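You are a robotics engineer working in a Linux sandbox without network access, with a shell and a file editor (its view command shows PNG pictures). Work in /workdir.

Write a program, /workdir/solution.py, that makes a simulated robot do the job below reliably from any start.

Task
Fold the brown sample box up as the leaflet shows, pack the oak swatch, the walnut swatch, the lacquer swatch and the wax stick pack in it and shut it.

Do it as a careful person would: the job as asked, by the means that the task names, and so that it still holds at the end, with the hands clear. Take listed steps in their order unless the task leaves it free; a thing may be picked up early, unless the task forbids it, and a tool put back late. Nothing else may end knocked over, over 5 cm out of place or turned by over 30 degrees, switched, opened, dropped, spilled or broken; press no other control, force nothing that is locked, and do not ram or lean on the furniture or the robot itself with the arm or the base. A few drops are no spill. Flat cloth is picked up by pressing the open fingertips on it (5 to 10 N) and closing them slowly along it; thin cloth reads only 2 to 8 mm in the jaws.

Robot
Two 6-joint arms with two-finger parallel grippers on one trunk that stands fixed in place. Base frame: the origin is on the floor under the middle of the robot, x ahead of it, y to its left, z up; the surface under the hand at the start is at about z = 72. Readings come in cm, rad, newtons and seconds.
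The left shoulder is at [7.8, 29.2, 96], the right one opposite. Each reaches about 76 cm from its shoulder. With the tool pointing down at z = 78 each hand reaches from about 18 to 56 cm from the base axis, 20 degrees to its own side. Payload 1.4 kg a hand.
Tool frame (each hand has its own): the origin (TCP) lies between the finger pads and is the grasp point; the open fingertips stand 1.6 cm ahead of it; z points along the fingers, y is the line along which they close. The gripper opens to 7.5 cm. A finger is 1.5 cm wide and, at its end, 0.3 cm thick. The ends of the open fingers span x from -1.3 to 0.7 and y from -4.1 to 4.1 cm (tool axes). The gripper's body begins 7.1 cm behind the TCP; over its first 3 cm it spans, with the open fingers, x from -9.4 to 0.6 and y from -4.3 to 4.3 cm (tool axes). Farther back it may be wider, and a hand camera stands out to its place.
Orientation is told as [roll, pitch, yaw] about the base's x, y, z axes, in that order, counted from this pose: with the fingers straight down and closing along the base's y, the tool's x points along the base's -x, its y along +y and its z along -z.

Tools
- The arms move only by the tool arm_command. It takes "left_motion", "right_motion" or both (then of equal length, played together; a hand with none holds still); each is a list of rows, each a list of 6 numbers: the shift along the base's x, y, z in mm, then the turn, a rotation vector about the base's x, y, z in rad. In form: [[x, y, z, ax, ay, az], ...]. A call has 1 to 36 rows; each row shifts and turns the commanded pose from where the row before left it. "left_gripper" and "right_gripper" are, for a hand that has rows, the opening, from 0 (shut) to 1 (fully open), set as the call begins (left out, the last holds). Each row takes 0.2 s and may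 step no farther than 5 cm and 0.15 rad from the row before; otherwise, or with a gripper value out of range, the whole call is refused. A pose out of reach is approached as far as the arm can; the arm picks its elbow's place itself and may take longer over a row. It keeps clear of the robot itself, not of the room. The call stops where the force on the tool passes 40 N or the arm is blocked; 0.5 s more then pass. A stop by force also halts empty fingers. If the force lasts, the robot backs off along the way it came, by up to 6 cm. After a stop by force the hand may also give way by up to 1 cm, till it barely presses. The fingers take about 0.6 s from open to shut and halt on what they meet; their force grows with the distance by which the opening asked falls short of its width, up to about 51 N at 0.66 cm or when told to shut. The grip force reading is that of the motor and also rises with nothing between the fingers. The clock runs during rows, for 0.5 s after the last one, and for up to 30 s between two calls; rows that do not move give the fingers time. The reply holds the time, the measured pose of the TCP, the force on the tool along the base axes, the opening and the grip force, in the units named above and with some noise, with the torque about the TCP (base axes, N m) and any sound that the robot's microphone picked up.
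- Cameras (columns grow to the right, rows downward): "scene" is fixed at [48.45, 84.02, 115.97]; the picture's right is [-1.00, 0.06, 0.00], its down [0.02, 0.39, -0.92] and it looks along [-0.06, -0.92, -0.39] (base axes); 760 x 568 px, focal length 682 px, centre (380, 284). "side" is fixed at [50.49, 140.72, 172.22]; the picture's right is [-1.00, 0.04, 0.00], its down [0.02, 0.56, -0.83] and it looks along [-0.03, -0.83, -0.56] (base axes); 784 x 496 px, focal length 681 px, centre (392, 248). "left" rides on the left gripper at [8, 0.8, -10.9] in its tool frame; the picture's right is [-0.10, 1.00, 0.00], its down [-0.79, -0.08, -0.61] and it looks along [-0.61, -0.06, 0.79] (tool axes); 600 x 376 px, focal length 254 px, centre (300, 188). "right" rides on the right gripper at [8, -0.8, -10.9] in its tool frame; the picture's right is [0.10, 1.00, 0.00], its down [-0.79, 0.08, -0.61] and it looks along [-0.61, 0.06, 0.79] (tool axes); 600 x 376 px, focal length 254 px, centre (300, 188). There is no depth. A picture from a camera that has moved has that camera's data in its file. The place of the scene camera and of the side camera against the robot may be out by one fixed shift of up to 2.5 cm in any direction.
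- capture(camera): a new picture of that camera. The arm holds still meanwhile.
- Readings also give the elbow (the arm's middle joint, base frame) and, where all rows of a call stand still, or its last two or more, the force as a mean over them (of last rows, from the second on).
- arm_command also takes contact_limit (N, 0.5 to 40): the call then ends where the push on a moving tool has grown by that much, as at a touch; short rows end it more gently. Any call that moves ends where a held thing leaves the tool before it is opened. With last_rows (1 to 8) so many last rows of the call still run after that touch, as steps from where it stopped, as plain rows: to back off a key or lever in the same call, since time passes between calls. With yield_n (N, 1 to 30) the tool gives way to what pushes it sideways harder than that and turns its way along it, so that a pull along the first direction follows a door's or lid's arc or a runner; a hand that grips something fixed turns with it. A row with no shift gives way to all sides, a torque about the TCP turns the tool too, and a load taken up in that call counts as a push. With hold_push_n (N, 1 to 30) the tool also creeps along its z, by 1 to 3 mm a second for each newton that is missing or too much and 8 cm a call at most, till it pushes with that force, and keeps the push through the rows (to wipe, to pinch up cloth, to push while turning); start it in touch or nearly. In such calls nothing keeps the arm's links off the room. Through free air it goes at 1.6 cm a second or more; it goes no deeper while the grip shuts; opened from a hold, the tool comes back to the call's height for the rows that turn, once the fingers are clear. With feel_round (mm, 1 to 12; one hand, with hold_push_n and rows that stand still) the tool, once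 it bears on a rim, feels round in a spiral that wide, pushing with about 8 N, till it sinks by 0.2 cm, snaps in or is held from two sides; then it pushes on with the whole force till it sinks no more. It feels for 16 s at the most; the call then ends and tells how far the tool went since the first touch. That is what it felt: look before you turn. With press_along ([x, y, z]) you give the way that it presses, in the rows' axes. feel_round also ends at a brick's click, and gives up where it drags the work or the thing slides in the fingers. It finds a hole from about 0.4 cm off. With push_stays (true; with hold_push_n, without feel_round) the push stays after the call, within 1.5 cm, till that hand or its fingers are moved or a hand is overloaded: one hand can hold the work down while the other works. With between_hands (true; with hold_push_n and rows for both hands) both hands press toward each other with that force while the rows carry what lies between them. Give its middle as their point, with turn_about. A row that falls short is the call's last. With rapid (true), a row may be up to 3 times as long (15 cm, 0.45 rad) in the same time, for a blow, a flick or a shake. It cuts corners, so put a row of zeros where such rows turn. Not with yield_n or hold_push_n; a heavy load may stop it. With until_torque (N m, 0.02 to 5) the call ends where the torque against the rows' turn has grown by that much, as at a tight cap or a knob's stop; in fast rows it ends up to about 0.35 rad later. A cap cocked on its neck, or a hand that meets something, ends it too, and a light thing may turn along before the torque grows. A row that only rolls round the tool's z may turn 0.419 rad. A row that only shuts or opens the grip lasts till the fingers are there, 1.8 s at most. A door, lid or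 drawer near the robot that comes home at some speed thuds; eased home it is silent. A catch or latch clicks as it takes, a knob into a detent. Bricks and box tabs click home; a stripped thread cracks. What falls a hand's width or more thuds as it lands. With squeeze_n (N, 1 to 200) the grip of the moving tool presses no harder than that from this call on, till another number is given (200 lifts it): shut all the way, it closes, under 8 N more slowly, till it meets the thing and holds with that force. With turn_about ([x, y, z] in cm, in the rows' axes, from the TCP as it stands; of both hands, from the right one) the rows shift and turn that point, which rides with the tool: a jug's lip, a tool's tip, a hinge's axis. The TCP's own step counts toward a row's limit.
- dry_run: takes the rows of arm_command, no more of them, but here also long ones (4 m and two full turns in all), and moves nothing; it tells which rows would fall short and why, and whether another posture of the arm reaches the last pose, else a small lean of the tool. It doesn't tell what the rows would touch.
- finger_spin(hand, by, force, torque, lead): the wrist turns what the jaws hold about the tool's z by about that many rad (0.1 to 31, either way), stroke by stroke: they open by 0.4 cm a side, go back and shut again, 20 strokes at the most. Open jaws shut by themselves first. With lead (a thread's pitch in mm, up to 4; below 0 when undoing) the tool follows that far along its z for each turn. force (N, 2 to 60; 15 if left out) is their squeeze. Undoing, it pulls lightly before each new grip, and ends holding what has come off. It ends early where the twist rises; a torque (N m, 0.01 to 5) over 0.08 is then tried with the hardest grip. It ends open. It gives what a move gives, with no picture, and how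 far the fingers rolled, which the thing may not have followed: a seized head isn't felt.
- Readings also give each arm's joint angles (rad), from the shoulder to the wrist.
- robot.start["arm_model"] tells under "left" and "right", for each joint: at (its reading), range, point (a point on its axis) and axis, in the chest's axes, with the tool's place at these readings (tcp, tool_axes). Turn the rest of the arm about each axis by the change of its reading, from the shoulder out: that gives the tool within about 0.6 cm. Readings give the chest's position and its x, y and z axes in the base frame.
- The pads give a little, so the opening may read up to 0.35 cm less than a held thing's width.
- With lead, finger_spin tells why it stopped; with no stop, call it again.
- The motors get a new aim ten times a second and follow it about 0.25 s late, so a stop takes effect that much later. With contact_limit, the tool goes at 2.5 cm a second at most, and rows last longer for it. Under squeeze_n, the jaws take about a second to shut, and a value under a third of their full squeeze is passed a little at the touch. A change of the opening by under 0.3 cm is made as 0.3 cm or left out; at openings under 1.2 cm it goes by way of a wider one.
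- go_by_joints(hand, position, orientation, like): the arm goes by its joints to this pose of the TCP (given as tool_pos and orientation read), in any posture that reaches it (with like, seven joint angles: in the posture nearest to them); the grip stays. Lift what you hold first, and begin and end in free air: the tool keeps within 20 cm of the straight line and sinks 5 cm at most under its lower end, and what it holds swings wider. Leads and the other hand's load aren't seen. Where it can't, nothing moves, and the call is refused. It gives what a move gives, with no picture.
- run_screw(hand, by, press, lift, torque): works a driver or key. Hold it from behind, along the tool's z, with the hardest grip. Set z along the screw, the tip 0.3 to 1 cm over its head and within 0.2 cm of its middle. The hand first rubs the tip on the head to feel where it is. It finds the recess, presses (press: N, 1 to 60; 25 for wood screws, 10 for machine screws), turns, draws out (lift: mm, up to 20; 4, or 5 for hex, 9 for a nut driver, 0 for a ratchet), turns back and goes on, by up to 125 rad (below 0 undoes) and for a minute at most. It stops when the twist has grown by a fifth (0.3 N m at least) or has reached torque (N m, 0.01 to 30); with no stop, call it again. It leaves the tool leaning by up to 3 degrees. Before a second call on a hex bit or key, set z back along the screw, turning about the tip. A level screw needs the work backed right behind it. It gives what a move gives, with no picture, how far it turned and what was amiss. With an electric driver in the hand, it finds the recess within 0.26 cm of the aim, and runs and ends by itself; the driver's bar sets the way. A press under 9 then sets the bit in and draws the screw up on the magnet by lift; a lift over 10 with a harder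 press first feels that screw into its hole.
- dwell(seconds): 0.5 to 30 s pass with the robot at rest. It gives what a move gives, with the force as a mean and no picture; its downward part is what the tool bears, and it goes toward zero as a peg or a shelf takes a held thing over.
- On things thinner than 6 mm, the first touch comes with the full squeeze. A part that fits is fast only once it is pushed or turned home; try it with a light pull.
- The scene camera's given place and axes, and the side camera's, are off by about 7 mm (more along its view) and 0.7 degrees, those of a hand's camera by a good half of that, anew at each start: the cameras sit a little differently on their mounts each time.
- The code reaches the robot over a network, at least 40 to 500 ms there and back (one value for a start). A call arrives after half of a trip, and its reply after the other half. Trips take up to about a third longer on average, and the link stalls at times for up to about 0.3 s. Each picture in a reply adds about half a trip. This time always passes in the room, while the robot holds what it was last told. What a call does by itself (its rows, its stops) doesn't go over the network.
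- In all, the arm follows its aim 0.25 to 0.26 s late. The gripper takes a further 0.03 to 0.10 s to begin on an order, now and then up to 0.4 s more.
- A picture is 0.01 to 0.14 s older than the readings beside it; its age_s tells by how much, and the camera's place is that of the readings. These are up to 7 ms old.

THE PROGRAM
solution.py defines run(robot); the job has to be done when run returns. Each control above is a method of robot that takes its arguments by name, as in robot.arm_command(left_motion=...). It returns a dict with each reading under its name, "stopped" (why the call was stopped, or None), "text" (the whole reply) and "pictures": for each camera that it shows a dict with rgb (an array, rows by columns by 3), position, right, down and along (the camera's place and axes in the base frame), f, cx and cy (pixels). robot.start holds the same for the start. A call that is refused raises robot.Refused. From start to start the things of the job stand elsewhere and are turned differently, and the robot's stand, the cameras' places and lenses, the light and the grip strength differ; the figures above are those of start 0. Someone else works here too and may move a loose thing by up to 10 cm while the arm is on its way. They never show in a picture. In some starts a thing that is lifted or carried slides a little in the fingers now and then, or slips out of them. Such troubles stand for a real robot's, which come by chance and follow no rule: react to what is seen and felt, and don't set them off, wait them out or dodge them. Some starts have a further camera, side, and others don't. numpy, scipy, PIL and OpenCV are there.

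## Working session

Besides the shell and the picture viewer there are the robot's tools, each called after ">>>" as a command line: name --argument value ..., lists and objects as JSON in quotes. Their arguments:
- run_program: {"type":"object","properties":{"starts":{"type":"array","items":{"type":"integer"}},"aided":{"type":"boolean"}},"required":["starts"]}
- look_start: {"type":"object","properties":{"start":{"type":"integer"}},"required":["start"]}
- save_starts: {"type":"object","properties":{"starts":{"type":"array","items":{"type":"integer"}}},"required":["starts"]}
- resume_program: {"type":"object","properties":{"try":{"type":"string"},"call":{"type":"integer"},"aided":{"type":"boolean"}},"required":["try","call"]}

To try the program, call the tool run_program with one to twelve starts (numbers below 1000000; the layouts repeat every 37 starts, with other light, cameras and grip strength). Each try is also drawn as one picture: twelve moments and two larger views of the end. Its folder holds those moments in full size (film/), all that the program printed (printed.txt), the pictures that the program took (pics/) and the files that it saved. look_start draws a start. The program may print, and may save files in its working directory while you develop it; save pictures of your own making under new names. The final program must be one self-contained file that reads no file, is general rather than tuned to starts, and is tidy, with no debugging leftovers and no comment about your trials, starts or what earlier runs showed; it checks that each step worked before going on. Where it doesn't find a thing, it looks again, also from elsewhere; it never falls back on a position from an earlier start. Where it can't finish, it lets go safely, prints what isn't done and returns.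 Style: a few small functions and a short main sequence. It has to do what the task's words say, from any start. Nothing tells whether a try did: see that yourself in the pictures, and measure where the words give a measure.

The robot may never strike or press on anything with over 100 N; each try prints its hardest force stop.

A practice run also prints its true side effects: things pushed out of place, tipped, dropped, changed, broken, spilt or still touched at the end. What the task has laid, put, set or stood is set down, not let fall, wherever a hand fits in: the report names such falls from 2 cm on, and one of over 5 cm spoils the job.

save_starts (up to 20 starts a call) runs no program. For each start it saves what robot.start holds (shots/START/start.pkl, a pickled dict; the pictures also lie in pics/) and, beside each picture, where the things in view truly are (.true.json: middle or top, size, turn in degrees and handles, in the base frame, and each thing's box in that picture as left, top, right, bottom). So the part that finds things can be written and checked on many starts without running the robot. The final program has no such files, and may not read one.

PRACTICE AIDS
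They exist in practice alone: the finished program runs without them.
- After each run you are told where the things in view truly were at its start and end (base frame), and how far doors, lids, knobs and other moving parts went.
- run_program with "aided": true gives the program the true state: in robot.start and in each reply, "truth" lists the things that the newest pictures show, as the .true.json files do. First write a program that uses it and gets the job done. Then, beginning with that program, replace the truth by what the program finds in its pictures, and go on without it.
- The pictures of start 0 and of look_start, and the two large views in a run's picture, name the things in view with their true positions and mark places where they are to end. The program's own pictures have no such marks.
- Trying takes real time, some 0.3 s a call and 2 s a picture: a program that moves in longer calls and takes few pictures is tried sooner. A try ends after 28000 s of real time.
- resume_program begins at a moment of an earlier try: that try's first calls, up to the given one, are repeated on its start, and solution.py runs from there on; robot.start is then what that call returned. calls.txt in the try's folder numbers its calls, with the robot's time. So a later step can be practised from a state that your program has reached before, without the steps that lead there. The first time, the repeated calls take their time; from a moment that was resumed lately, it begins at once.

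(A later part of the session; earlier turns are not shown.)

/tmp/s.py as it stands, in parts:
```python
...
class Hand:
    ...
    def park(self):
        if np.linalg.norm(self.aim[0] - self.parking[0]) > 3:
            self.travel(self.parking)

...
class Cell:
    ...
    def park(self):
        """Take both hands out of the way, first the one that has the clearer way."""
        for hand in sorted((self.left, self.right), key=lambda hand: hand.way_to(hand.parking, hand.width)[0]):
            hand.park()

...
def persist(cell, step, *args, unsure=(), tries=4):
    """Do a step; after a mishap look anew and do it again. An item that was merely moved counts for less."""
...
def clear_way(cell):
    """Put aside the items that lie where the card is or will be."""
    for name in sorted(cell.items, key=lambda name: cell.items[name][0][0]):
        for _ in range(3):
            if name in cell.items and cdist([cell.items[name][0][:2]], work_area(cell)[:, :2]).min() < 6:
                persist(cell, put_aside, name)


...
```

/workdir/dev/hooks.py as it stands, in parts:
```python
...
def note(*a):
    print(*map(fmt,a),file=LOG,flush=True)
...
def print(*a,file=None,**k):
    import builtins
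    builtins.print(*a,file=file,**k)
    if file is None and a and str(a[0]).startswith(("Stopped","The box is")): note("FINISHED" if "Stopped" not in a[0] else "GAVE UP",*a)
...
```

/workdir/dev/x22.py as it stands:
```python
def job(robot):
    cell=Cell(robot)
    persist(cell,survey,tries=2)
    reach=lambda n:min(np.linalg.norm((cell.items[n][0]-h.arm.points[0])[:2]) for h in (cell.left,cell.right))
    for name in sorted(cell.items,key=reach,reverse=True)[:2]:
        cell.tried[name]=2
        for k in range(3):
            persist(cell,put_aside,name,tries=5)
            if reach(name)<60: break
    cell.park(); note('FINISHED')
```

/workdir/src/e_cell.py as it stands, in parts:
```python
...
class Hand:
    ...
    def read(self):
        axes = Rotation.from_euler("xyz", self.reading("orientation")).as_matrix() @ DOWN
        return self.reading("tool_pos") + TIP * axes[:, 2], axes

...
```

```bash
cd /workdir; cat src/h_items.py
```

```text
# ---- The items ----
# A grip is (turn from the item's x axis toward which the hand leans, lean, camera side).
# A touch is (lean, its swing from the way to the shoulder, turn of the camera, shift from the item's middle toward the shoulder).

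GRIPS = [(turn, lean, side) for lean, side in ((12, 1), (22, 1), (0, 1), (30, 1), (36, 1), (42, 1), (12, -1), (22, -1))
         for turn in (90, 270, 0, 180)]
TOUCHES = [(lean, swing, turn, short) for lean, short in ((20, 0), (35, 0), (48, 0), (58, 0), (62, 0.7), (66, 1.3), (69, 1.8))
           for swing in (0, 25, -25) for turn in (0, 90, -90)]
PLACES_IN_BOX = [vec(x, y, CARD) for y in (3.3, -2.6) for x in (-3.2, 3.2)]


def gripping(place, grip, lift=0.0):
    """The pose that holds an item which lies at this place, or this far above it."""
    (spot, yaw), (turn, lean, side) = place, grip
    toward = heading(yaw + turn)
    return spot + (0.35 + lean / 120 + lift) * Z - lean / 60 * toward, tool_axes(leaning(toward, lean), side * toward)


def touching(hand, spot, touch, lift=0.0):
    """The pose that rests the shut fingertips on an item which lies at this spot, or this far above it."""
    lean, swing, turn, short = touch
    toward = turn_z(swing) @ hand.toward_shoulder(spot)
    return spot + (2 + lift) * Z + short * hand.toward_shoulder(spot), tool_axes(leaning(toward, lean), turn_z(turn) @ toward)


def backed(pose, back, up):
    return pose[0] - back * pose[1][:, 2] + up * Z, pose[1]


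def in_sight(hand, pose, spot, solid):
    """Whether the hand's camera, at this pose, sees an item at the spot past the solid points."""
    eye = pose[0] + pose[1] @ (hand.mount[0] - TIP * Z)
    return cdist(np.linspace(eye, spot + 1.5 * Z, 24), solid).min(initial=9) > 0.8


def held_width(name, grip):
    return ITEMS[name][grip[0] % 180 == 0]


def item_points(name, place):
    return np.mgrid[-0.5:0.51:0.125, -0.5:0.51:0.125, 0.5:1.1:0.5].reshape(3, -1).T * ITEMS[name] @ turn_z(place[1]).T + place[0]


def can_work_at(hand, place, grip, width, solid):
    path = [gripping(place, grip, lift) for lift in (0, 3, 7)]
    return hand.reaches(path, width) and not any(hand_meets(pose, width, solid, 0.2) for pose in path)


def between_fingers(pose, points):
    """Whether the open fingers would close on any of the points."""
    x, y, z = ((points - pose[0]) @ pose[1]).T
    return ((np.abs(y) < 3.9) & (np.abs(z + 4) < 4) & (x < 0.6) & (x > 0.8 * z - 0.6)).any()


def solid_points(cell, but):
    """Points of the standing card and of all the items but one."""
    solid = np.concatenate([card_points(cell.angles, ["floor"])] + [item_points(*packed) for packed in cell.packed.items()]
                           + [item_points(other, cell.item(other)) for other in cell.items if other != but])
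    return solid[solid[:, 2] > 0.6]


def ways_to_take(cell, name, solid):
    """The hands and grips that can take an item, those not tried yet first; none once two tries have failed where it lies."""
    place = cell.item(name)
    grips = [grip for grip in GRIPS if cell.tried[name] < 2 and not between_fingers(gripping(place, grip), solid)]
    with cell.stretching(0.7):
        ways = [(hand, grip) for grip, hand in product(grips, (cell.left, cell.right)) if can_work_at(hand, place, grip, 7.5, solid)
                and in_sight(hand, backed(gripping(place, grip), 2, 1.8), place[0], solid)]
    return sorted(ways, key=lambda way: cell.tried[name, way[0].name, way[1]] + cell.tried[name, way[1][1]])


def plan_carry(cell, name, goals):
    """A hand, a grip, and a few of the goals (lists of places, the best first) that suit both ends of the way."""
    solid = solid_points(cell, name)

    def suited(hand, grip, goal):
        return next(((spot, toward - grip[0]) for spot, toward in goal if can_work_at(
            hand, (spot, toward - grip[0]), grip, held_width(name, grip) + 1.1 if spot[2] > 0.1 else 7.5, solid)), None)

    with cell.table.ignoring_items():
        for hand, grip in (way for goal, way in product(goals, ways_to_take(cell, name, solid)) if suited(*way, goal)):
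            places = []
            for goal in goals:
                if len(places) < 3 and all(np.linalg.norm(goal[0][0] - spot) > 5 for spot, _ in places):
                    places += filter(None, [suited(hand, grip, goal)])
            return hand, grip, places


def sight_item(hand, name, reach):
    """Look for an item where it was, or else within a reach. Returns its place, with the height that the hand's readings give it."""
    cell, view = hand.cell, hand.view()
    spot, yaw = cell.item(name)
    *found, fill = fit_item(view, name, spot, hidden_parts(view, cell.angles), yaw)
    if fill < 0.4 or np.linalg.norm(found[0] - spot) > 4:
        found = find_item([view], cell.angles, name, spot, reach, yaw)
    note("  sight", cell.robot.n, name, found and (found[0] - spot).round(1), found and wrap(found[1] - yaw, 180), fill)  # dev
    if not found or not cell.table.near(cell.in_base(found[0])):
        raise Lost(f"the {name} is not where it was")
    found = found[0], yaw + wrap(found[1] - yaw, 180)
    cell.note_item(name, found)
    if np.linalg.norm((found[0] - spot)[:2]) > 3.5 or abs(found[1] - yaw) > 15:
        raise Moved(f"the {name} was moved")
    return found


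def close_in(hand, name, grip):
    """Bring the open hand near an item, looking twice on the way. Returns the item's place."""
    try:
        hand.travel(backed(gripping(hand.cell.item(name), grip), 4.5, 3), 7.5)
        spot, yaw = sight_item(hand, name, 14)
        hand.move([backed(gripping((spot * vec(1, 1, 0.8), yaw), grip), 2, 1.8)], step=1.5)
        hand.trim(0.3)
        return sight_item(hand, name, 10)
    except (Lost, FellShort) as reason:
        hand.cell.tried[(name, grip[1]) if isinstance(reason, Lost) else (name, hand.name, grip)] += 1
        raise


def pick_up(hand, name, grip):
    place = close_in(hand, name, grip)
    if between_fingers(gripping(hand.cell.item(name), grip), solid_points(hand.cell, name)):
        raise Moved(f"the {name} lies too near to something else")
    with suppress(FellShort):
        hand.move([gripping(place, grip, 1.8)], step=0.8)
        hand.trim(0.2)
    with suppress(FellShort):
        hand.move([gripping(place, grip, -0.1)], step=0.5, settle=1)
    hand.move([hand.aim], 0, squeeze_n=11, settle=7)
    where(hand, "picked", "-")  # dev
    note("  miss", hand.pose[0] - gripping(place, grip)[0], hand.reading("joint angles")[3])  # dev
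    if not ITEMS[name][0] - 0.55 < hand.width < ITEMS[name][1] + 0.35:
        hand.cell.tried[name, hand.name, grip] += 1
        raise Failed(f"the fingers missed the {name}")
    hand.cell.note_item(name, None)
    hand.cell.tried[name] = 0
    hand.move([gripping(place, grip, 4)], step=1, carrying=True)


def bring_over(hand, grip, place, into_box):
    """Bring the held item to just above a place. Returns whether nothing lies in its way there."""
    hand.travel(gripping(place, grip, 7 if into_box else 4), load=True)
    if into_box:
        with suppress(Lost):
            hand.look(0.3)
    for lift in (5.5, 2.8) if into_box else (2.8,):
        hand.move([gripping(place, grip, lift)], step=0.8, carrying=True)
        hand.trim(0.25)
    hand.move([gripping(place, grip, 0.6)], step=0.5, settle=1, carrying=True)
    where(hand, "over", "-")  # dev
    return hand.pose[0][2] < hand.aim[0][2] + 0.7


def slide_in_box(cell, place, grip):
    """How far an item can be slid toward the back; that makes room for the next one and for the tuck flap."""
    if place[0][1] > 0:
        return 1.3
    row_behind = any(spot[1] > 0 and spot[0] * place[0][0] > 0 for spot, _ in cell.packed.values())
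    return row_behind * (1.3 - 0.6 * abs(gripping(place, grip)[1][1, 1]))


def set_down(hand, name, grip, place, into_box):
    """Lower the held item and let go."""
    width, slide = hand.width, into_box and slide_in_box(hand.cell, place, grip)
    place = place[0] + slide * Y, place[1]
    hand.move([gripping(place, grip, 0.6), gripping(place, grip, -0.5)], step=0.4, settle=1, carrying=True)
    where(hand, "set", "-"), note("  lies", truth_item(hand.cell, name))  # dev
    if not hand.loaded:
        raise Slipped(f"the {name} left the fingers")
    hand.move([gripping(place, grip, -0.1)], width + 1.2 if into_box else 7.5, settle=2, squeeze_n=200)
    place = place[0] - 0.25 * slide * Y, place[1] + 90 * (abs(width - held_width(name, grip)) > 0.65)
    if into_box:
        hand.cell.packed[name] = place
    else:
        hand.cell.note_item(name, place)
    tip, axes = hand.aim
    hand.move([(tip + 2.5 * Z - 0.8 * Y * into_box, axes), (tip + 7 * Z - 1.3 * Y * into_box, axes)], step=1.2)


def deliver(hand, name, grip, places, into_box):
    """Take the held item to the first of its places that proves to be free."""
    if into_box:
        places = [(spot + outward * vec(0.8 * np.sign(spot[0]), -1.2 * (spot[1] < 0), 0), yaw)
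                  for spot, yaw in places for outward in (0, 1)]
    for place in places:
        if bring_over(hand, grip, place, into_box) or place is places[-1]:
            return set_down(hand, name, grip, place, into_box)
        note("  blocked place")  # dev
        hand.move([gripping(place, grip, 7)], step=1, carrying=True)


def carry(cell, name, way, into_box):
    """Move an item. One that is lost on the way, well clear of the card, lies on the table below the hand."""
    hand, grip, places = way
    note("--- carry", name, hand.name, *grip, *places[0], len(places))  # dev
    cell.other(hand).park()
    try:
        pick_up(hand, name, grip)
        deliver(hand, name, grip, places, into_box)
    except Failed as reason:
        tip, axes = hand.pose
        if name in cell.items:
            cell.tried[name] += 0.4 if isinstance(reason, Moved) else 1
        elif name not in cell.packed and cdist([tip[:2]], card_points(cell.angles)[:, :2]).min() > 7:
            cell.note_item(name, (tip, bearing(axes[:, 0]) - grip[0]))
        raise


def plan_pack(cell, name):
    free = [spot for spot in PLACES_IN_BOX if all(np.linalg.norm(spot - other) > 3.5 for other, _ in cell.packed.values())]
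    return plan_carry(cell, name, [[(spot + shift, toward) for shift in (0, 0.3 * Y, -0.3 * X * np.sign(spot[0]))
                                    for toward in (-90, 90, 0, 180)] for spot in free])


def work_area(cell):
    """Points (base frame) that the card covers now or will cover at the stations ahead."""
    walls = card_points({**cell.angles, **SQUARE})[::7]
    return np.concatenate([cell.in_base(card_points(cell.angles)[::7])]
                          + [walls @ turn_z(yaw).T + vec(*spot, TABLE) for spot, yaw in cell.stations])


def spare_places(cell, name):
    """Places on the table, the best first, that are out of the way and easy to reach; each with the way to a shoulder."""
    table, spots, found = cell.table, Table.GRID[::3, ::3].reshape(-1, 3) + TABLE * Z, []
    others = [spot for spot, _ in cell.items.values()]
    spots = spots[(table.free[table.cells(spots)] > 4.5) & (table.clear[table.cells(spots)] > 6) & (spots[:, 0] > 28)]
    room = np.minimum(cdist(spots[:, :2], work_area(cell)[:, :2]).min(1) - 7.5, cdist(spots, others).min(1) - 8.5)
    for hand in (cell.left, cell.right):
        reach = np.linalg.norm((spots - hand.arm.points[0])[:, :2], axis=1)
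        cost = np.abs(reach - 47) + 0.2 * np.linalg.norm(spots - cell.items[name][0], axis=1) - 2 * np.minimum(room, 5)
        found += [(cost[k], (spots[k] - cell.origin) @ cell.turn * vec(1, 1, 0), hand)
                  for k in np.argsort(cost) if room[k] > 0 and reach[k] < 63][:25]
    return [(spot, bearing(hand.toward_shoulder(spot))) for _, spot, hand in sorted(found, key=lambda way: way[0])]


def sliding_ends(cell, name):
    """Spots to which an item can slide in a straight line over the table, first those where it is easiest to take."""
    spot, area, ends = cell.item(name)[0], work_area(cell)[:, :2], []
    others = np.array([99 * X] + [cell.item(other)[0] for other in cell.items if other != name])
    card = card_points(cell.angles)[::3, :2]
    for toward, length in product(range(0, 360, 15), (5, 8, 12, 16, 21)):
        line = np.linspace(spot, spot + length * heading(toward), 12)
        points, apart = cell.in_base(line), cdist(line, others).min(1)
        free = cell.table.free[cell.table.cells(points)]
        room = np.min([free - 3.5, apart - 6.5, cdist(line[:, :2], card).min(1) - 4], 0)
        if room[-1] > 0 and room.min() > min(room[0], 0) - 0.5:
            reach = min(np.linalg.norm((points[-1] - hand.arm.points[0])[:2]) for hand in (cell.left, cell.right))
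            lacks = vec(11, 11, 9, 6) - vec(cdist(points[-1:, :2], area).min(), cell.table.clear[cell.table.cells(points[-1])],
                                           apart[-1], free[-1])
            ends.append((max(reach - 54, 0) + np.maximum(lacks, 0).sum() + 0.15 * length, line[-1]))
    return [end for _, end in sorted(ends, key=lambda way: way[0])]


def plan_draw(cell, name):
    """A hand, a touch and the end of a way along which it can draw an item."""
    spot, solid = cell.item(name)[0], solid_points(cell, name)

    def clear(hand, path):
        return (hand.reaches(path, 0) and not any(hand_meets(pose, 0, solid, 0.7) for pose in path)
                and gap(hand.room(path, 0), np.pad(np.r_[solid, [99 * Z]], ((0, 0), (0, 1)))) > 0.5)

    for bend in (0.75, 0.55):
        with cell.table.ignoring_items(), cell.stretching(bend):
            ways = [(hand, touch) for touch, hand in product(TOUCHES, (cell.left, cell.right))
                    for pose in [touching(hand, spot, touch)]
                    if clear(hand, [pose, backed(pose, 2.5, 4)]) and in_sight(hand, backed(pose, 2.5, 4), spot, solid)]
            for end, (hand, touch) in product(sliding_ends(cell, name)[:25], ways[:12]):
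                if clear(hand, [touching(hand, point, touch) for point in np.linspace(spot, end, 5)[1:]]):
                    return hand, touch, end


def draw(hand, name, touch, end):
    """Press the shut fingertips lightly on an item, slide it to a spot, and look where it has got to."""
    cell = hand.cell
    note("--- draw", name, hand.name, *touch, cell.items[name][0], cell.in_base(end))  # dev
    cell.other(hand).park()
    hand.travel(backed(touching(hand, cell.item(name)[0], touch), 2.5, 4), 0)
    spot, yaw = sight_item(hand, name, 14)
    hand.move([touching(hand, spot, touch, 1.5)], step=1)
    hand.trim(0.3)
    path = [touching(hand, point, touch) for point in np.linspace(spot, end + spot[2] * Z, 8)]
    hand.move([hand.pushing(path[0], -6 * Z)], step=1, settle=1)
    where(hand, "on top", "-"), note("  aim", path[0][0], TRUTH.get(name, {}).get("centre"))  # dev
    hand.move([hand.pushing(pose, -6 * Z) for pose in path], step=0.8, settle=1)
    where(hand, "drawn", "-"), note("  aim", path[-1][0], TRUTH.get(name, {}).get("centre"), TRUTH.get(name, {}).get("yaw"))  # dev
    cell.note_item(name, (end, yaw))
    cell.tried[name] = 0
    hand.move([backed(path[-1], 0, 1.5), backed(path[-1], 2.5, 4)], step=1.5, settle=1)
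    with suppress(Moved):
        sight_item(hand, name, 22)


def put_aside(cell, name):
    """Carry or draw an item to where it is out of the way and easy to take, or else another one that hinders that."""
    spot = cell.item(name)[0]
    apart = {other: (other != name) * np.linalg.norm(cell.item(other)[0] - spot - 9 * cell.left.toward_shoulder(spot))
             for other in cell.items}
    for moved in sorted((other for other in apart if apart[other] < 15), key=apart.get):
        way = plan_carry(cell, moved, [[place] for place in spare_places(cell, moved)])
        if way:
            return carry(cell, moved, way, False)
        way = plan_draw(cell, moved)
        if way:
            return draw(way[0], moved, *way[1:])
    cell.tried[name] = 0
    raise Failed(f"the {name} is out of reach")


def pack(cell, name):
    if name in cell.packed:
        return
    if name not in cell.items:
        raise Lost(f"the {name} is not to be seen")
    for _ in range(5):
        way = plan_pack(cell, name)
        if way:
            return carry(cell, name, way, True)
        put_aside(cell, name)
    raise Failed(f"the {name} cannot be brought into the box")
```

```bash
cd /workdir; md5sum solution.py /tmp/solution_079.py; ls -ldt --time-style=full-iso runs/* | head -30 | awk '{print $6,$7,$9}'
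sed -i 's/^def draw(hand/def draw_item(hand/; s/return draw(way\[0\]/return draw_item(way[0]/' src/h_items.py
dev/strip /tmp/s.py; cat dev/dry; diff <(cat /tmp/src_079/*.py) <(cat src/*.py) | grep -c '^[<>]'; for f in d_kin e_cell e_survey i_main; do diff /tmp/src_079/$f.py src/$f.py; done
```

```text
4b76edfb0a56ac80939f95f2062a666d  solution.py
4b76edfb0a56ac80939f95f2062a666d  /tmp/solution_079.py
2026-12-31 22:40:39.234446952 runs/081_start116
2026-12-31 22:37:44.146439567 runs/080_start116
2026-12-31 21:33:22.598276693 runs/079_start111
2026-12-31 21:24:46.098254908 runs/079_start113
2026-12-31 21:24:44.930254859 runs/079_start118
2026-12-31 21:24:23.118253939 runs/079_start117
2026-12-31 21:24:11.734253458 runs/079_start109
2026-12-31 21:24:06.146253223 runs/079_start110
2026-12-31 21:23:54.230252720 runs/079_start99
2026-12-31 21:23:13.950251021 runs/079_start119
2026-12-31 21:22:38.786249538 runs/079_start115
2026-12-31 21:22:14.151363182 runs/079_start112
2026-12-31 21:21:48.506247417 runs/079_start114
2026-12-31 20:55:18.398180349 runs/079_start116
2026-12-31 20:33:49.022125965 runs/078_start97
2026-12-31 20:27:19.106109519 runs/078_start100
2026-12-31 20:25:32.158105009 runs/078_start101
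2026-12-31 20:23:35.214100076 runs/078_start103
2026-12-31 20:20:08.082091340 runs/078_start108
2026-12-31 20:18:01.182085987 runs/078_start105
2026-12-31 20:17:21.998084334 runs/078_start98
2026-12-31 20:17:14.598084022 runs/078_start99
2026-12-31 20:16:51.102083031 runs/078_start102
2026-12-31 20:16:01.330080932 runs/078_start104
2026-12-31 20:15:14.098078940 runs/078_start107
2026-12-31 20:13:16.326073972 runs/078_start106
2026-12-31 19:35:01.369457986 runs/077_start92
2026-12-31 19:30:07.789445603 runs/077_start83
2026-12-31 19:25:48.649434673 runs/077_start90
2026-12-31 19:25:21.685433536 runs/077_start87
2564 lines; longest 135
#!/bin/bash
# dry xN.py starts... : offline dry tests, summary
cd /workdir; f=$1; shift; export OMP_NUM_THREADS=1 OPENBLAS_NUM_THREADS=1
printf '%s\n' "$@" | xargs -P 2 -I{} sh -c "timeout 200 python3 dev/fake.py dev/$f {} > /tmp/fake/out{}.txt 2>&1"
for s in "$@"; do o=/tmp/fake/out$s.txt; echo "$s $(grep FINISHED $o) carry $(grep -c -e '--- carry' $o) steer $(grep -c -e '--- steer' $o) haz $(grep -c hazards $o) unr $(grep -c UNREACH $o) $(tail -1 $o) | $(grep -e '--- arrange' $o | cut -d' ' -f3 | tr '\n' ' ') | $(grep FAILED $o | head -1 | cut -c5-110)"; done
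177
101,102c101,102
<         """A pose like this one, but turned into the joints' ranges and kept off the trunk."""
<         for _ in range(12):
---
>         """A pose like this one, but turned into the joints' ranges, short of a straight elbow and off the trunk."""
>         for _ in range(24):
105c105,109
<             if np.abs(allowed - joints).max() < 0.005:
---
>             if joints[2] < 0.45:
>                 tip = tip + 0.25 * unit((self.points[0] - tip) * vec(1, 1, 0))
>             elif np.abs(allowed - joints).max() > 0.005:
>                 axes = self.forward(allowed)[1]
>             else:
107d110
<             axes = self.forward(allowed)[1]
163a164,174
>     def bend_elbow(self):
>         """Bring the arm back, by its joints, from a stretch in which its elbow may have passed the straight line."""
>         tip, axes = self.read()
>         tip, axes = self.arm.nearest(tip + 3 * unit(self.arm.points[0] - tip) + Z, axes, self.width)
>         with suppress(self.cell.robot.Refused):
>             self.cell.hear(self.cell.robot.go_by_joints(
>                 hand=self.name, position=(tip - TIP * axes[:, 2]).tolist(), like=np.insert(self.arm.inverse(tip, axes), 2, 0).tolist(),
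>                 orientation=Rotation.from_matrix(axes @ DOWN).as_euler("xyz").tolist()))
>             self.command = tip, axes
>         note("  bent elbow", self.cell.robot.n, self.reading("joint angles"), self.read()[0] - tip)  # dev
> 
165a177,178
>         if self.reading("joint angles")[3] < 0.3:
>             self.bend_elbow()
333c346
<         """Let the elbows straighten up to this bend for a while."""
---
>         """Plan for a while with elbows that straighten up to this bend."""
11c11
<         for _ in range(2):
---
>         for _ in range(3):
82c82
<             persist(cell, pack, name, tries=6)
---
>             persist(cell, pack, name, tries=7)
```

```bash
cd /workdir; python3 - <<'E'
import os,glob,collections,time
g=collections.defaultdict(list)
for d in sorted(glob.glob('runs/0[67]*')+glob.glob('runs/08*')):
    try:
        n=sum(1 for _ in open(d+'/calls.txt'))
    except Exception: n=0
    b=int(os.popen(f'stat -c %W {d}').read())
    g[d[5:8]].append((b,os.path.getmtime(d),n))
prev=None
for k,v in g.items():
    e=max(x[1] for x in v)
    print(k,len(v),'calls',max(x[2] for x in v),'birth->end',round((e-min(x[0] for x in v))/60,1),'since prev',prev and round((e-prev)/60,1)); prev=e
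E
(timeout 45 dev/dry x22.py 4 12; tail -3 /tmp/fake/out4.txt /tmp/fake/out12.txt | cut -c1-200)
```

```text
060 1 calls 1049 birth->end 2.9 since prev None
061 1 calls 967 birth->end 33.5 since prev 39.1
062 1 calls 953 birth->end 9.3 since prev 11.1
063 1 calls 926 birth->end 9.3 since prev 20.1
064 1 calls 963 birth->end 3.3 since prev 3.9
065 1 calls 972 birth->end 5.0 since prev 10.1
066 1 calls 972 birth->end 4.4 since prev 5.6
067 1 calls 972 birth->end 4.5 since prev 7.5
068 1 calls 466 birth->end 18.9 since prev 23.0
069 1 calls 464 birth->end 2.2 since prev 7.6
070 6 calls 891 birth->end 37.3 since prev 86.3
071 12 calls 1166 birth->end 45.8 since prev 377.0
072 12 calls 977 birth->end 56.8 since prev 229.8
073 4 calls 46 birth->end 1.6 since prev 26.3
074 3 calls 65 birth->end 2.2 since prev 5.4
075 3 calls 42 birth->end 1.8 since prev 4.1
076 1 calls 796 birth->end 41.2 since prev 122.0
077 12 calls 1058 birth->end 50.5 since prev 57.3
078 12 calls 1081 birth->end 53.7 since prev 58.8
079 12 calls 1054 birth->end 41.7 since prev 59.6
080 1 calls 78 birth->end 2.4 since prev 64.4
081 1 calls 91 birth->end 2.3 since prev 2.9
4 FINISHED carry 0 steer 0 haz 0 unr 0 1.6s |  | 
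12 FINISHED carry 0 steer 0 haz 0 unr 0 1.3s |  | 
tail: option used in invalid context -- 3
```

```bash
cd /workdir; cat dev/x22.py; echo ----; cat dev/x19.py; echo ----; cat src/i_main.py; echo ----; cut -c1-170 /tmp/fake/out4.txt | tail -n 25; echo; cut -c1-170 /tmp/fake/out12.txt | tail -n 12
```

```text
def job(robot):
    cell=Cell(robot)
    persist(cell,survey,tries=2)
    reach=lambda n:min(np.linalg.norm((cell.items[n][0]-h.arm.points[0])[:2]) for h in (cell.left,cell.right))
    for name in sorted(cell.items,key=reach,reverse=True)[:2]:
        cell.tried[name]=2
        for k in range(3):
            persist(cell,put_aside,name,tries=5)
            if reach(name)<60: break
    cell.park(); note('FINISHED')
----
def job(robot):
    real_run(robot)
----


# ---- The job ----

SIDE_PLACES, INNER_PLACES, WING_PLACES, TUCK_PLACES = (2, -2, 5, -5), (4.7, -4.7, 0), (1.5, 4, -0.5), (0, 3, -3, 5, -5)


def clear_way(cell):
    """Put aside the items that lie where the card is or will be."""
    for name in sorted(cell.items, key=lambda name: cell.items[name][0][0]):
        for _ in range(3):
            if name in cell.items and cdist([cell.items[name][0][:2]], work_area(cell)[:, :2]).min() < 6:
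                persist(cell, put_aside, name)


def next_station(cell):
    clear_way(cell)
    (x, y), yaw = cell.stations.pop(0)
    persist(cell, steer, (x + max(6 - cell.table.free[cell.table.cells(vec(x, y))], 0), y), yaw)


def fold_up(cell, name, *how):
    persist(cell, fold_flap, name, *how, unsure=[name])


def first_side(cell):
    """The side that can be turned farthest where the blank lies; it then serves as a handle."""
    def farthest(name, margin):
        with cell.supposing(margin=margin):
            ways = rolls(cell, Flap({**cell.angles, name: 22}, name), 0, 155, SIDE_PLACES, TILTS)
            if not ways or not plan_pinch(cell, name, SIDE_PLACES):
                return 0
            return ways[0][0] + 30 * bool(plan_pinch(cell, name, SIDE_PLACES, 0.57))

    return max(SIDES, key=lambda name: (farthest(name, cell.margin), farthest(name, -0.05)))


def fold_sides(cell):
    first = first_side(cell)
    for name in sorted(SIDES, key=lambda name: name != first) + [first]:
        fold_up(cell, name, SIDE_PLACES, 85, 92)


def fold_ears(cell):
    for names in (("bearR", "bearL", "fearL"), ("fearR",)):
        next_station(cell)
        for name in names:
            persist(cell, fold_ear, name, unsure=[name])


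def fold_front(cell):
    if not cell.locked:
        fold_flap(cell, "inner", INNER_PLACES, 66, 84)
        if cell.angles["front"] < 15:
            lift_front(cell)
        close_front(cell)


def fold_lid(cell):
    """Fold the lid's flaps, mend those that the work on the others has bent back, and raise the lid."""
    fold_up(cell, "wingL", WING_PLACES, 88, 95)
    next_station(cell)
    fold_up(cell, "tuck", TUCK_PLACES, 72, 78)
    fold_up(cell, "wingR", WING_PLACES, 88, 95)
    for _ in range(3):
        persist(cell, inspect, 14, "tuck", "wingR", "wingL", "bearR", "bearL")
        seen = dict(cell.angles)
        for name in ("bearR", "bearL"):
            persist(cell, fold_ear, name, 77, unsure=[name])
        fold_up(cell, "tuck", TUCK_PLACES, 70, 78)
        for name in ("wingR", "wingL"):
            fold_up(cell, name, WING_PLACES, 85, 95)
        if cell.angles == seen:
            break
    persist(cell, raise_lid, unsure=["back", "lid"])


def pack_all(cell):
    """Pack the items; any that is then not seen in the box is sought on the table."""
    for _ in range(3):
        for name in ITEMS:
            persist(cell, pack, name, tries=7)
        unseen = {name: cell.packed.pop(name) for name in look_inside(cell, persist(cell, inspect, 0))}
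        if unseen:
            recover(cell)
        cell.packed.update({name: place for name, place in unseen.items() if name not in cell.items and name not in cell.packed})
        if not cell.items:
            return
    raise Failed("the items do not stay in the box")


STEPS = {"find the box and the items": partial(persist, step=survey, tries=2),
         "make room round the box": clear_way,
         "fold up the sides": fold_sides,
         "fold in the ears": fold_ears,
         "fold up and lock the front wall": partial(persist, step=fold_front, unsure=["front", "inner"]),
         "fold the lid's flaps": fold_lid,
         "pack the swatches and the wax stick pack": pack_all,
         "shut the lid": partial(persist, step=shut_lid, unsure=["back", "lid"])}


def run(robot):
    cell, to_do = Cell(robot), list(STEPS)
    try:
        for name, step in STEPS.items():
            step(cell)
            to_do.remove(name)
        print("The box is folded, packed and shut.")
    except (Failed, robot.Refused, ValueError, LookupError) as reason:
        print(f"Stopped: {reason}. Not done: {'; '.join(to_do)}.")
        let_go_safely(cell)
    with suppress(Failed):
        cell.park()
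----
--- draw walnut swatch left 58 25 90 0 [76.0,13.6,72.0] [71.86,29.05,72.0]
  aim [-41.44,-0.71,2.0] [76.0, 13.6, 72.9]
  aim [-49.44,-14.56,2.0] [76.0, 13.6, 72.9] -105.0
--- draw walnut swatch left 35 25 90 0 [71.86,29.05,72.0] [61.47,23.05,72.0]
  aim [-49.44,-14.56,2.0] [76.0, 13.6, 72.9]
  aim [-37.85,-17.67,2.0] [76.0, 13.6, 72.9] -105.0
--- draw lacquer swatch left 35 25 90 0 [65.3,1.6,72.0] [56.81,10.09,72.0]
  aim [-25.39,0.21,2.0] [65.3, 1.6, 72.9]
  aim [-25.39,-11.79,2.0] [65.3, 1.6, 72.9] -121.0
FINISHED
END 

1.6s

--- draw oak swatch left 58 0 90 0 [77.6,22.1,72.0] [65.26,39.09,72.0]
  aim [-45.37,5.27,2.0] [77.6, 22.1, 72.9]
  aim [-45.37,-15.73,2.0] [77.6, 22.1, 72.9] -78.0
--- draw walnut swatch left 35 0 90 0 [65.1,11.2,72.0] [60.43,9.41,72.0]
  aim [-28.85,6.74,2.0] [65.1, 11.2, 72.9]
  aim [-24.02,5.45,2.0] [65.1, 11.2, 72.9] -116.0
FINISHED
END 

1.3s
```

```bash
cd /workdir; cat > dev/x23.py <<'E'
def job(robot):
    cell=Cell(robot)
    persist(cell,survey,tries=2)
    clear_way(cell)
    note('CLEARED', robot.n)
    reach=lambda n:min(np.linalg.norm((cell.items[n][0]-h.arm.points[0])[:2]) for h in (cell.left,cell.right))
    name=max(cell.items,key=reach)
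    note('FARTHEST', name, reach(name))
    if reach(name)<66: cell.tried[name]=2
    for k in range(2):
        persist(cell,put_aside,name,tries=4)
        note('REACH', reach(name))
        if reach(name)<62: break
    cell.park(); note('FINISHED')
E
dev/mk2 dev/x23.py; python3 -m py_compile solution.py && echo ok
cp /tmp/s.py /tmp/solution_new.py
```

```text
ok
```

>>> run_program --starts '[114,115,116,119,109]' --aided true

```text
start 114: the program ran to its end; ended at 61 s after 26 calls; force stops 0; side effects: none; picture: runs/082_start114/film.png
truly, at the start (base frame, cm): brown sample box middle [40.6, -13.2, 72.1], turned -169.0 degrees; oak swatch middle [52.2, 12.4, 72.9], turned -77.0 degrees; brown sample box inside top [40.7, -13.4, 72.3], turned -169.0 degrees; walnut swatch middle [67.7, 2.5, 72.9], turned 32.0 degrees; lacquer swatch middle [61.1, -7.3, 72.9], turned -154.0 degrees; wax stick pack middle [74.2, 13.6, 72.9], turned -176.0 degrees; brown sample box inner wall middle [37.7, 1.8, 72.1], turned to -0.0 degrees (shut 90.0, open 0.0); brown sample box right side middle [29.8, -15.3, 72.1], turned to 0.0 degrees (shut 90.0, open 0.0); brown sample box wall top middle [38.2, -0.8, 72.1], turned to -0.0 degrees (shut 90.0, open 0.0); brown sample box right front ear middle [27.9, -5.3, 72.1], turned to -0.0 degrees (shut 90.0, open 0.0); brown sample box right back ear middle [31.8, -25.1, 72.1], turned to 0.0 degrees (shut 90.0, open 0.0); brown sample box front wall middle [38.7, -3.4, 72.1], turned to -0.0 degrees (shut 90.0, open 0.0); brown sample box back wall middle [42.6, -23.1, 72.1], turned to -0.0 degrees (shut 90.0, open 0.0); brown sample box left front ear middle [49.5, -1.1, 72.1], turned to -0.0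 degrees (shut 90.0, open 0.0); brown sample box right lid wing middle [34.6, -34.6, 72.1], turned to 0.0 degrees (shut 90.0, open 0.0); brown sample box left side middle [51.5, -11.1, 72.1], turned to 0.0 degrees (shut 90.0, open 0.0)
truly, at the end (base frame, cm): brown sample box middle [40.6, -13.2, 72.1], turned -169.0 degrees; oak swatch middle [52.2, 12.4, 72.9], turned -77.0 degrees; brown sample box inside top [40.7, -13.4, 72.3], turned -169.0 degrees; walnut swatch middle [67.7, 2.5, 72.9], turned 32.0 degrees; lacquer swatch middle [61.1, -7.3, 72.9], turned -154.0 degrees; wax stick pack middle [70.5, 14.6, 72.9], turned -179.0 degrees; brown sample box right lid wing middle [34.6, -34.6, 72.1], turned to 0.0 degrees (shut 90.0, open 0.0); brown sample box right back ear middle [31.8, -25.1, 72.1], turned to 0.0 degrees (shut 90.0, open 0.0); brown sample box lid middle [44.4, -32.4, 72.1], turned to 0.0 degrees (shut 90.0, open 0.0); brown sample box lid flap middle [46.1, -41.3, 72.1], turned to 0.0 degrees (shut 90.0, open 0.0); watch pillow middle [6.4, -58.7, 73.9], turned -45.0 degrees; brown sample box right side middle [29.8, -15.3, 72.1], turned to 0.0 degrees (shut 90.0, open 0.0); brown sample box back wall middle [42.6, -23.1, 72.1], turned to -0.0 degrees (shut 90.0, open 0.0); watch pillow middle [14.1, -66.5, 73.9], turned -45.0 degrees; brown sample box left lid wing middle [54.3, -30.8, 72.1], turned to 0.0 degrees (shut 90.0, open 0.0); long divider middle [3.0, -67.7, 74.7], turned -45.0 degrees
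truly, parts that move: brown sample box inner wall turns from 90 (shut) to 0 (open) degrees: -0 at the start, -0 to -0 on the way, -0 at the end; brown sample box right side turns from 90 (shut) to 0 (open) degrees: 0 at the start, 0 to 0 on the way, 0 at the end; brown sample box wall top turns from 90 (shut) to 0 (open) degrees: -0 at the start, -0 to -0 on the way, -0 at the end; brown sample box right front ear turns from 90 (shut) to 0 (open) degrees: -0 at the start, -0 to -0 on the way, -0 at the end; brown sample box right back ear turns from 90 (shut) to 0 (open) degrees: 0 at the start, 0 to 0 on the way, 0 at the end; brown sample box front wall turns from 90 (shut) to 0 (open) degrees: -0 at the start, -0 to -0 on the way, -0 at the end; brown sample box back wall turns from 90 (shut) to 0 (open) degrees: -0 at the start, -0 to -0 on the way, -0 at the end; brown sample box left front ear turns from 90 (shut) to 0 (open) degrees: -0 at the start, -0 to -0 on the way, -0 at the end

start 115: the program ran to its end; ended at 183 s after 90 calls; force stops 0; side effects: none; picture: runs/082_start115/film.png
truly, at the start (base frame, cm): brown sample box middle [47.2, -16.2, 72.1], turned -135.0 degrees; oak swatch middle [67.3, 16.9, 72.9], turned 127.0 degrees; brown sample box inside top [47.3, -16.3, 72.3], turned -135.0 degrees; walnut swatch middle [76.0, 13.6, 72.9], turned -105.0 degrees; lacquer swatch middle [65.3, 1.6, 72.9], turned -121.0 degrees; wax stick pack middle [57.0, 17.4, 72.9], turned -14.0 degrees; brown sample box right front ear middle [32.1, -16.8, 72.1], turned to -0.0 degrees (shut 90.0, open 0.0); brown sample box front wall middle [40.0, -9.1, 72.1], turned to -0.0 degrees (shut 90.0, open 0.0); brown sample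 box wall top middle [38.1, -7.3, 72.1], turned to -0.0 degrees (shut 90.0, open 0.0); brown sample box inner wall middle [36.3, -5.4, 72.1], turned to 0.0 degrees (shut 90.0, open 0.0); brown sample box right side middle [39.4, -24.0, 72.1], turned to 0.0 degrees (shut 90.0, open 0.0); brown sample box left front ear middle [47.6, -1.2, 72.1], turned to -0.0 degrees (shut 90.0, open 0.0); brown sample box left side middle [54.9, -8.4, 72.1], turned to 0.0 degrees (shut 90.0, open 0.0); brown sample box right back ear middle [46.5, -31.0, 72.1], turned to 0.0 degrees (shut 90.0, open 0.0); brown sample box back wall middle [54.3, -23.3, 72.1], turned to -0.0 degrees (shut 90.0, open 0.0); brown sample box left back ear middle [62.0, -15.4, 72.1], turned to 0.0 degrees (shut 90.0, open 0.0)
truly, at the end (base frame, cm): brown sample box middle [47.2, -16.2, 72.1], turned -135.0 degrees; oak swatch middle [66.3, 18.4, 72.9], turned 137.0 degrees; brown sample box inside top [47.3, -16.3, 72.3], turned -135.0 degrees; walnut swatch middle [69.9, 14.8, 72.9], turned -133.0 degrees; lacquer swatch middle [65.3, 1.6, 72.9], turned -121.0 degrees; wax stick pack middle [50.2, 11.7, 72.9], turned -23.0 degrees; watch pillow middle [6.4, -58.7, 73.9], turned -45.0 degrees; brown sample box right side middle [39.4, -24.0, 72.1], turned to 0.0 degrees (shut 90.0, open 0.0); brown sample box right front ear middle [32.1, -16.8, 72.1], turned to -0.0 degrees (shut 90.0, open 0.0); brown sample box right back ear middle [46.5, -31.0, 72.1], turned to 0.0 degrees (shut 90.0, open 0.0); watch pillow middle [14.1, -66.5, 73.9], turned -45.0 degrees; brown sample box right lid wing middle [54.2, -37.3, 72.1], turned to 0.0 degrees (shut 90.0, open 0.0); long divider middle [3.0, -67.7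, 74.7], turned -45.0 degrees
truly, parts that move: brown sample box right front ear turns from 90 (shut) to 0 (open) degrees: -0 at the start, -0 to -0 on the way, -0 at the end; brown sample box front wall turns from 90 (shut) to 0 (open) degrees: -0 at the start, -0 to -0 on the way, -0 at the end; brown sample box wall top turns from 90 (shut) to 0 (open) degrees: -0 at the start, -0 to -0 on the way, -0 at the end; brown sample box inner wall turns from 90 (shut) to 0 (open) degrees: 0 at the start, 0 to 0 on the way, 0 at the end; brown sample box right side turns from 90 (shut) to 0 (open) degrees: 0 at the start, 0 to 0 on the way, 0 at the end; brown sample box left front ear turns from 90 (shut) to 0 (open) degrees: -0 at the start, -0 to -0 on the way, -0 at the end; brown sample box left side turns from 90 (shut) to 0 (open) degrees: 0 at the start, 0 to 0 on the way, 0 at the end; brown sample box right back ear turns from 90 (shut) to 0 (open) degrees: 0 at the start, 0 to 0 on the way, 0 at the end

start 116: the program ran to its end; ended at 223 s after 107 calls; force stops 0; side effects: none; picture: runs/082_start116/film.png
truly, at the start (base frame, cm): brown sample box middle [50.5, -28.6, 72.1], turned -138.0 degrees; oak swatch middle [49.5, 0.0, 72.9], turned 42.0 degrees; brown sample box inside top [50.6, -28.8, 72.3], turned -138.0 degrees; walnut swatch middle [59.4, 9.2, 72.9], turned -100.0 degrees; lacquer swatch middle [59.1, -2.7, 72.9], turned 119.0 degrees; wax stick pack middle [45.1, 6.7, 72.9], turned 152.0 degrees; brown sample box right front ear middle [35.4, -28.4, 72.1], turned to -0.0 degrees (shut 90.0, open 0.0); brown sample box inner wall middle [40.2, -17.2, 72.1], turned to 0.0 degrees (shut 90.0, open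 0.0); brown sample box wall top middle [41.9, -19.2, 72.1], turned to -0.0 degrees (shut 90.0, open 0.0); brown sample box front wall middle [43.7, -21.2, 72.1], turned to -0.0 degrees (shut 90.0, open 0.0); brown sample box right side middle [42.3, -36.0, 72.1], turned to 0.0 degrees (shut 90.0, open 0.0); brown sample box left front ear middle [51.8, -13.7, 72.1], turned to -0.0 degrees (shut 90.0, open 0.0); brown sample box right back ear middle [49.0, -43.4, 72.1], turned to 0.0 degrees (shut 90.0, open 0.0); brown sample box left side middle [58.6, -21.2, 72.1], turned to 0.0 degrees (shut 90.0, open 0.0); brown sample box back wall middle [57.2, -36.1, 72.1], turned to -0.0 degrees (shut 90.0, open 0.0); brown sample box left back ear middle [65.3, -28.6, 72.1], turned to 0.0 degrees (shut 90.0, open 0.0)
truly, at the end (base frame, cm): brown sample box middle [50.5, -28.6, 72.1], turned -138.0 degrees; oak swatch middle [50.1, 13.0, 72.9], turned 67.0 degrees; brown sample box inside top [50.6, -28.8, 72.3], turned -138.0 degrees; walnut swatch middle [59.4, 9.2, 72.9], turned -100.0 degrees; lacquer swatch middle [58.3, 19.3, 72.9], turned 164.0 degrees; wax stick pack middle [42.0, -60.3, 72.9], turned 50.0 degrees; brown sample box right front ear middle [35.4, -28.4, 72.1], turned to -0.0 degrees (shut 90.0, open 0.0); brown sample box right side middle [42.3, -36.0, 72.1], turned to 0.0 degrees (shut 90.0, open 0.0); brown sample box right back ear middle [49.0, -43.4, 72.1], turned to 0.0 degrees (shut 90.0, open 0.0); watch pillow middle [2.8, -62.2, 73.9], turned -45.0 degrees; brown sample box front wall middle [43.7, -21.2, 72.1], turned to -0.0 degrees (shut 90.0, open 0.0); brown sample box wall top middle [41.9, -19.2, 72.1], turned to -0.0 degrees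 (shut 90.0, open 0.0); brown sample box inner wall middle [40.2, -17.2, 72.1], turned to 0.0 degrees (shut 90.0, open 0.0); watch pillow middle [10.6, -70.0, 73.9], turned -45.0 degrees; brown sample box back wall middle [57.2, -36.1, 72.1], turned to -0.0 degrees (shut 90.0, open 0.0)
truly, parts that move: brown sample box right front ear turns from 90 (shut) to 0 (open) degrees: -0 at the start, -0 to -0 on the way, -0 at the end; brown sample box inner wall turns from 90 (shut) to 0 (open) degrees: 0 at the start, 0 to 0 on the way, 0 at the end; brown sample box wall top turns from 90 (shut) to 0 (open) degrees: -0 at the start, -0 to -0 on the way, -0 at the end; brown sample box front wall turns from 90 (shut) to 0 (open) degrees: -0 at the start, -0 to -0 on the way, -0 at the end; brown sample box right side turns from 90 (shut) to 0 (open) degrees: 0 at the start, 0 to 0 on the way, 0 at the end; brown sample box left front ear turns from 90 (shut) to 0 (open) degrees: -0 at the start, -0 to -0 on the way, -0 at the end; brown sample box right back ear turns from 90 (shut) to 0 (open) degrees: 0 at the start, 0 to 0 on the way, 0 at the end; brown sample box left side turns from 90 (shut) to 0 (open) degrees: 0 at the start, 0 to 0 on the way, 0 at the end

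start 119: the program ran to its end; ended at 187 s after 81 calls; force stops 0; side effects: none; picture: runs/082_start119/film.png
truly, at the start (base frame, cm): brown sample box middle [33.8, -24.8, 72.1], turned -122.0 degrees; oak swatch middle [51.4, 5.6, 72.9], turned 78.0 degrees; brown sample box inside top [33.9, -24.9, 72.3], turned -122.0 degrees; walnut swatch middle [70.4, 5.6, 72.9], turned 103.0 degrees; lacquer swatch middle [45.9, -8.6, 72.9], turned 109.0 degrees; wax stick pack middle [57.0, -13.6, 72.9], turned 79.0 degrees; brown sample box front wall middle [25.3, -19.4, 72.1], turned to -0.0 degrees (shut 90.0, open 0.0); brown sample box left side middle [39.7, -15.5, 72.1], turned to 0.0 degrees (shut 90.0, open 0.0); brown sample box wall top middle [23.0, -18.0, 72.1], turned to -0.0 degrees (shut 90.0, open 0.0); brown sample box left front ear middle [31.0, -10.0, 72.1], turned to -0.0 degrees (shut 90.0, open 0.0); brown sample box back wall middle [42.2, -30.2, 72.1], turned to -0.0 degrees (shut 90.0, open 0.0); brown sample box right side middle [27.8, -34.1, 72.1], turned to 0.0 degrees (shut 90.0, open 0.0); brown sample box inner wall middle [20.8, -16.6, 72.1], turned to 0.0 degrees (shut 90.0, open 0.0); brown sample box left back ear middle [48.1, -20.9, 72.1], turned to 0.0 degrees (shut 90.0, open 0.0); brown sample box right front ear middle [19.2, -28.6, 72.1], turned to -0.0 degrees (shut 90.0, open 0.0); brown sample box right back ear middle [36.3, -39.4, 72.1], turned to 0.0 degrees (shut 90.0, open 0.0)
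truly, at the end (base frame, cm): brown sample box middle [33.8, -24.8, 72.1], turned -122.0 degrees; oak swatch middle [42.1, -59.3, 72.9], turned -41.0 degrees; brown sample box inside top [33.9, -24.9, 72.3], turned -122.0 degrees; walnut swatch middle [69.9, 5.7, 72.9], turned 106.0 degrees; lacquer swatch middle [50.6, 20.9, 72.9], turned 167.0 degrees; wax stick pack middle [57.0, -13.6, 72.9], turned 79.0 degrees; brown sample box right side middle [27.8, -34.1, 72.1], turned to 0.0 degrees (shut 90.0, open 0.0); brown sample box right front ear middle [19.2, -28.6, 72.1], turned to -0.0 degrees (shut 90.0, open 0.0); brown sample box right back ear middle [36.3, -39.4, 72.1], turned to 0.0 degrees (shut 90.0, open 0.0); brown sample box front wall middle [25.3, -19.4, 72.1], turned to -0.0 degrees (shut 90.0, open 0.0); brown sample box back wall middle [42.2, -30.2, 72.1], turned to -0.0 degrees (shut 90.0, open 0.0); brown sample box wall top middle [23.0, -18.0, 72.1], turned to -0.0 degrees (shut 90.0, open 0.0); brown sample box right lid wing middle [45.1, -43.9, 72.1], turned to 0.0 degrees (shut 90.0, open 0.0); brown sample box inner wall middle [20.8, -16.6, 72.1], turned to 0.0 degrees (shut 90.0, open 0.0); brown sample box lid middle [50.2, -35.3, 72.1], turned to 0.0 degrees (shut 90.0, open 0.0); brown sample box left side middle [39.7, -15.5, 72.1], turned to 0.0 degrees (shut 90.0, open 0.0)
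truly, parts that move: brown sample box front wall turns from 90 (shut) to 0 (open) degrees: -0 at the start, -0 to -0 on the way, -0 at the end; brown sample box left side turns from 90 (shut) to 0 (open) degrees: 0 at the start, 0 to 0 on the way, 0 at the end; brown sample box wall top turns from 90 (shut) to 0 (open) degrees: -0 at the start, -0 to -0 on the way, -0 at the end; brown sample box left front ear turns from 90 (shut) to 0 (open) degrees: -0 at the start, -0 to -0 on the way, -0 at the end; brown sample box back wall turns from 90 (shut) to 0 (open) degrees: -0 at the start, -0 to -0 on the way, -0 at the end; brown sample box right side turns from 90 (shut) to 0 (open) degrees: 0 at the start, 0 to 0 on the way, 0 at the end; brown sample box inner wall turns from 90 (shut) to 0 (open) degrees: 0 at the start, 0 to 0 on the way, 0 at the end; brown sample box left back ear turns from 90 (shut) to 0 (open) degrees: 0 at the start, 0 to 0 on the way, 0 at the end

start 109: the program ran to its end; ended at 235 s after 98 calls; force stops 0; side effects: none; picture: runs/082_start109/film.png
truly, at the start (base frame, cm): brown sample box middle [46.4, -17.5, 72.1], turned -139.0 degrees; oak swatch middle [72.1, 26.6, 72.9], turned 166.0 degrees; brown sample box inside top [46.5, -17.7, 72.3], turned -139.0 degrees; walnut swatch middle [69.8, 10.8, 72.9], turned 86.0 degrees; lacquer swatch middle [52.0, 1.4, 72.9], turned 55.0 degrees; wax stick pack middle [56.9, 22.3, 72.9], turned 33.0 degrees; brown sample box inner wall middle [36.3, -5.9, 72.1], turned to 0.0 degrees (shut 90.0, open 0.0); brown sample box right front ear middle [31.4, -17.0, 72.1], turned to -0.0 degrees (shut 90.0, open 0.0); brown sample box wall top middle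 [38.0, -7.9, 72.1], turned to -0.0 degrees (shut 90.0, open 0.0); brown sample box front wall middle [39.8, -10.0, 72.1], turned to -0.0 degrees (shut 90.0, open 0.0); brown sample box right side middle [38.0, -24.8, 72.1], turned to 0.0 degrees (shut 90.0, open 0.0); brown sample box left front ear middle [48.0, -2.6, 72.1], turned to -0.0 degrees (shut 90.0, open 0.0); brown sample box left side middle [54.7, -10.3, 72.1], turned to 0.0 degrees (shut 90.0, open 0.0); brown sample box right back ear middle [44.6, -32.3, 72.1], turned to 0.0 degrees (shut 90.0, open 0.0); brown sample box back wall middle [52.9, -25.1, 72.1], turned to -0.0 degrees (shut 90.0, open 0.0)
truly, at the end (base frame, cm): brown sample box middle [46.4, -17.4, 72.2], turned -139.0 degrees; oak swatch middle [72.1, 26.6, 72.9], turned 166.0 degrees; brown sample box inside top [46.5, -17.6, 72.3], turned -139.0 degrees; walnut swatch middle [69.8, 10.8, 72.9], turned 86.0 degrees; lacquer swatch middle [50.4, 15.5, 72.9], turned 70.0 degrees; wax stick pack middle [56.3, 22.5, 72.9], turned 33.0 degrees; brown sample box left front ear middle [48.1, -2.5, 72.2], turned to 0.0 degrees (shut 90.0, open 0.0); brown sample box left side middle [54.8, -10.2, 72.2], turned to -0.0 degrees (shut 90.0, open 0.0); brown sample box inner wall middle [36.4, -5.8, 72.2], turned to -0.0 degrees (shut 90.0, open 0.0); brown sample box wall top middle [38.1, -7.8, 72.2], turned to -0.0 degrees (shut 90.0, open 0.0); brown sample box front wall middle [39.9, -9.8, 72.2], turned to 0.0 degrees (shut 90.0, open 0.0); brown sample box left back ear middle [61.3, -17.8, 72.2], turned to 0.0 degrees (shut 90.0, open 0.0); leaflet middle [85.2, -4.2, 85.3], turned -139.0 degrees; brown sample box right side middle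 [38.1, -24.6, 72.2], turned to 0.0 degrees (shut 90.0, open 0.0); brown sample box right back ear middle [44.6, -32.2, 72.2], turned to -0.0 degrees (shut 90.0, open 0.0); watch pillow middle [10.6, -62.9, 73.9], turned -45.0 degrees
truly, parts that move: brown sample box inner wall turns from 90 (shut) to 0 (open) degrees: 0 at the start, 0 to 0 on the way, -0 at the end; brown sample box right front ear turns from 90 (shut) to 0 (open) degrees: -0 at the start, -0 to -0 on the way, 0 at the end; brown sample box wall top turns from 90 (shut) to 0 (open) degrees: -0 at the start, -0 to -0 on the way, -0 at the end; brown sample box front wall turns from 90 (shut) to 0 (open) degrees: -0 at the start, -0 to -0 on the way, 0 at the end; brown sample box right side turns from 90 (shut) to 0 (open) degrees: 0 at the start, 0 to 0 on the way, 0 at the end; brown sample box left front ear turns from 90 (shut) to 0 (open) degrees: -0 at the start, -0 to -0 on the way, 0 at the end; brown sample box left side turns from 90 (shut) to 0 (open) degrees: 0 at the start, 0 to 0 on the way, -0 at the end; brown sample box right back ear turns from 90 (shut) to 0 (open) degrees: 0 at the start, 0 to 0 on the way, -0 at the end
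```

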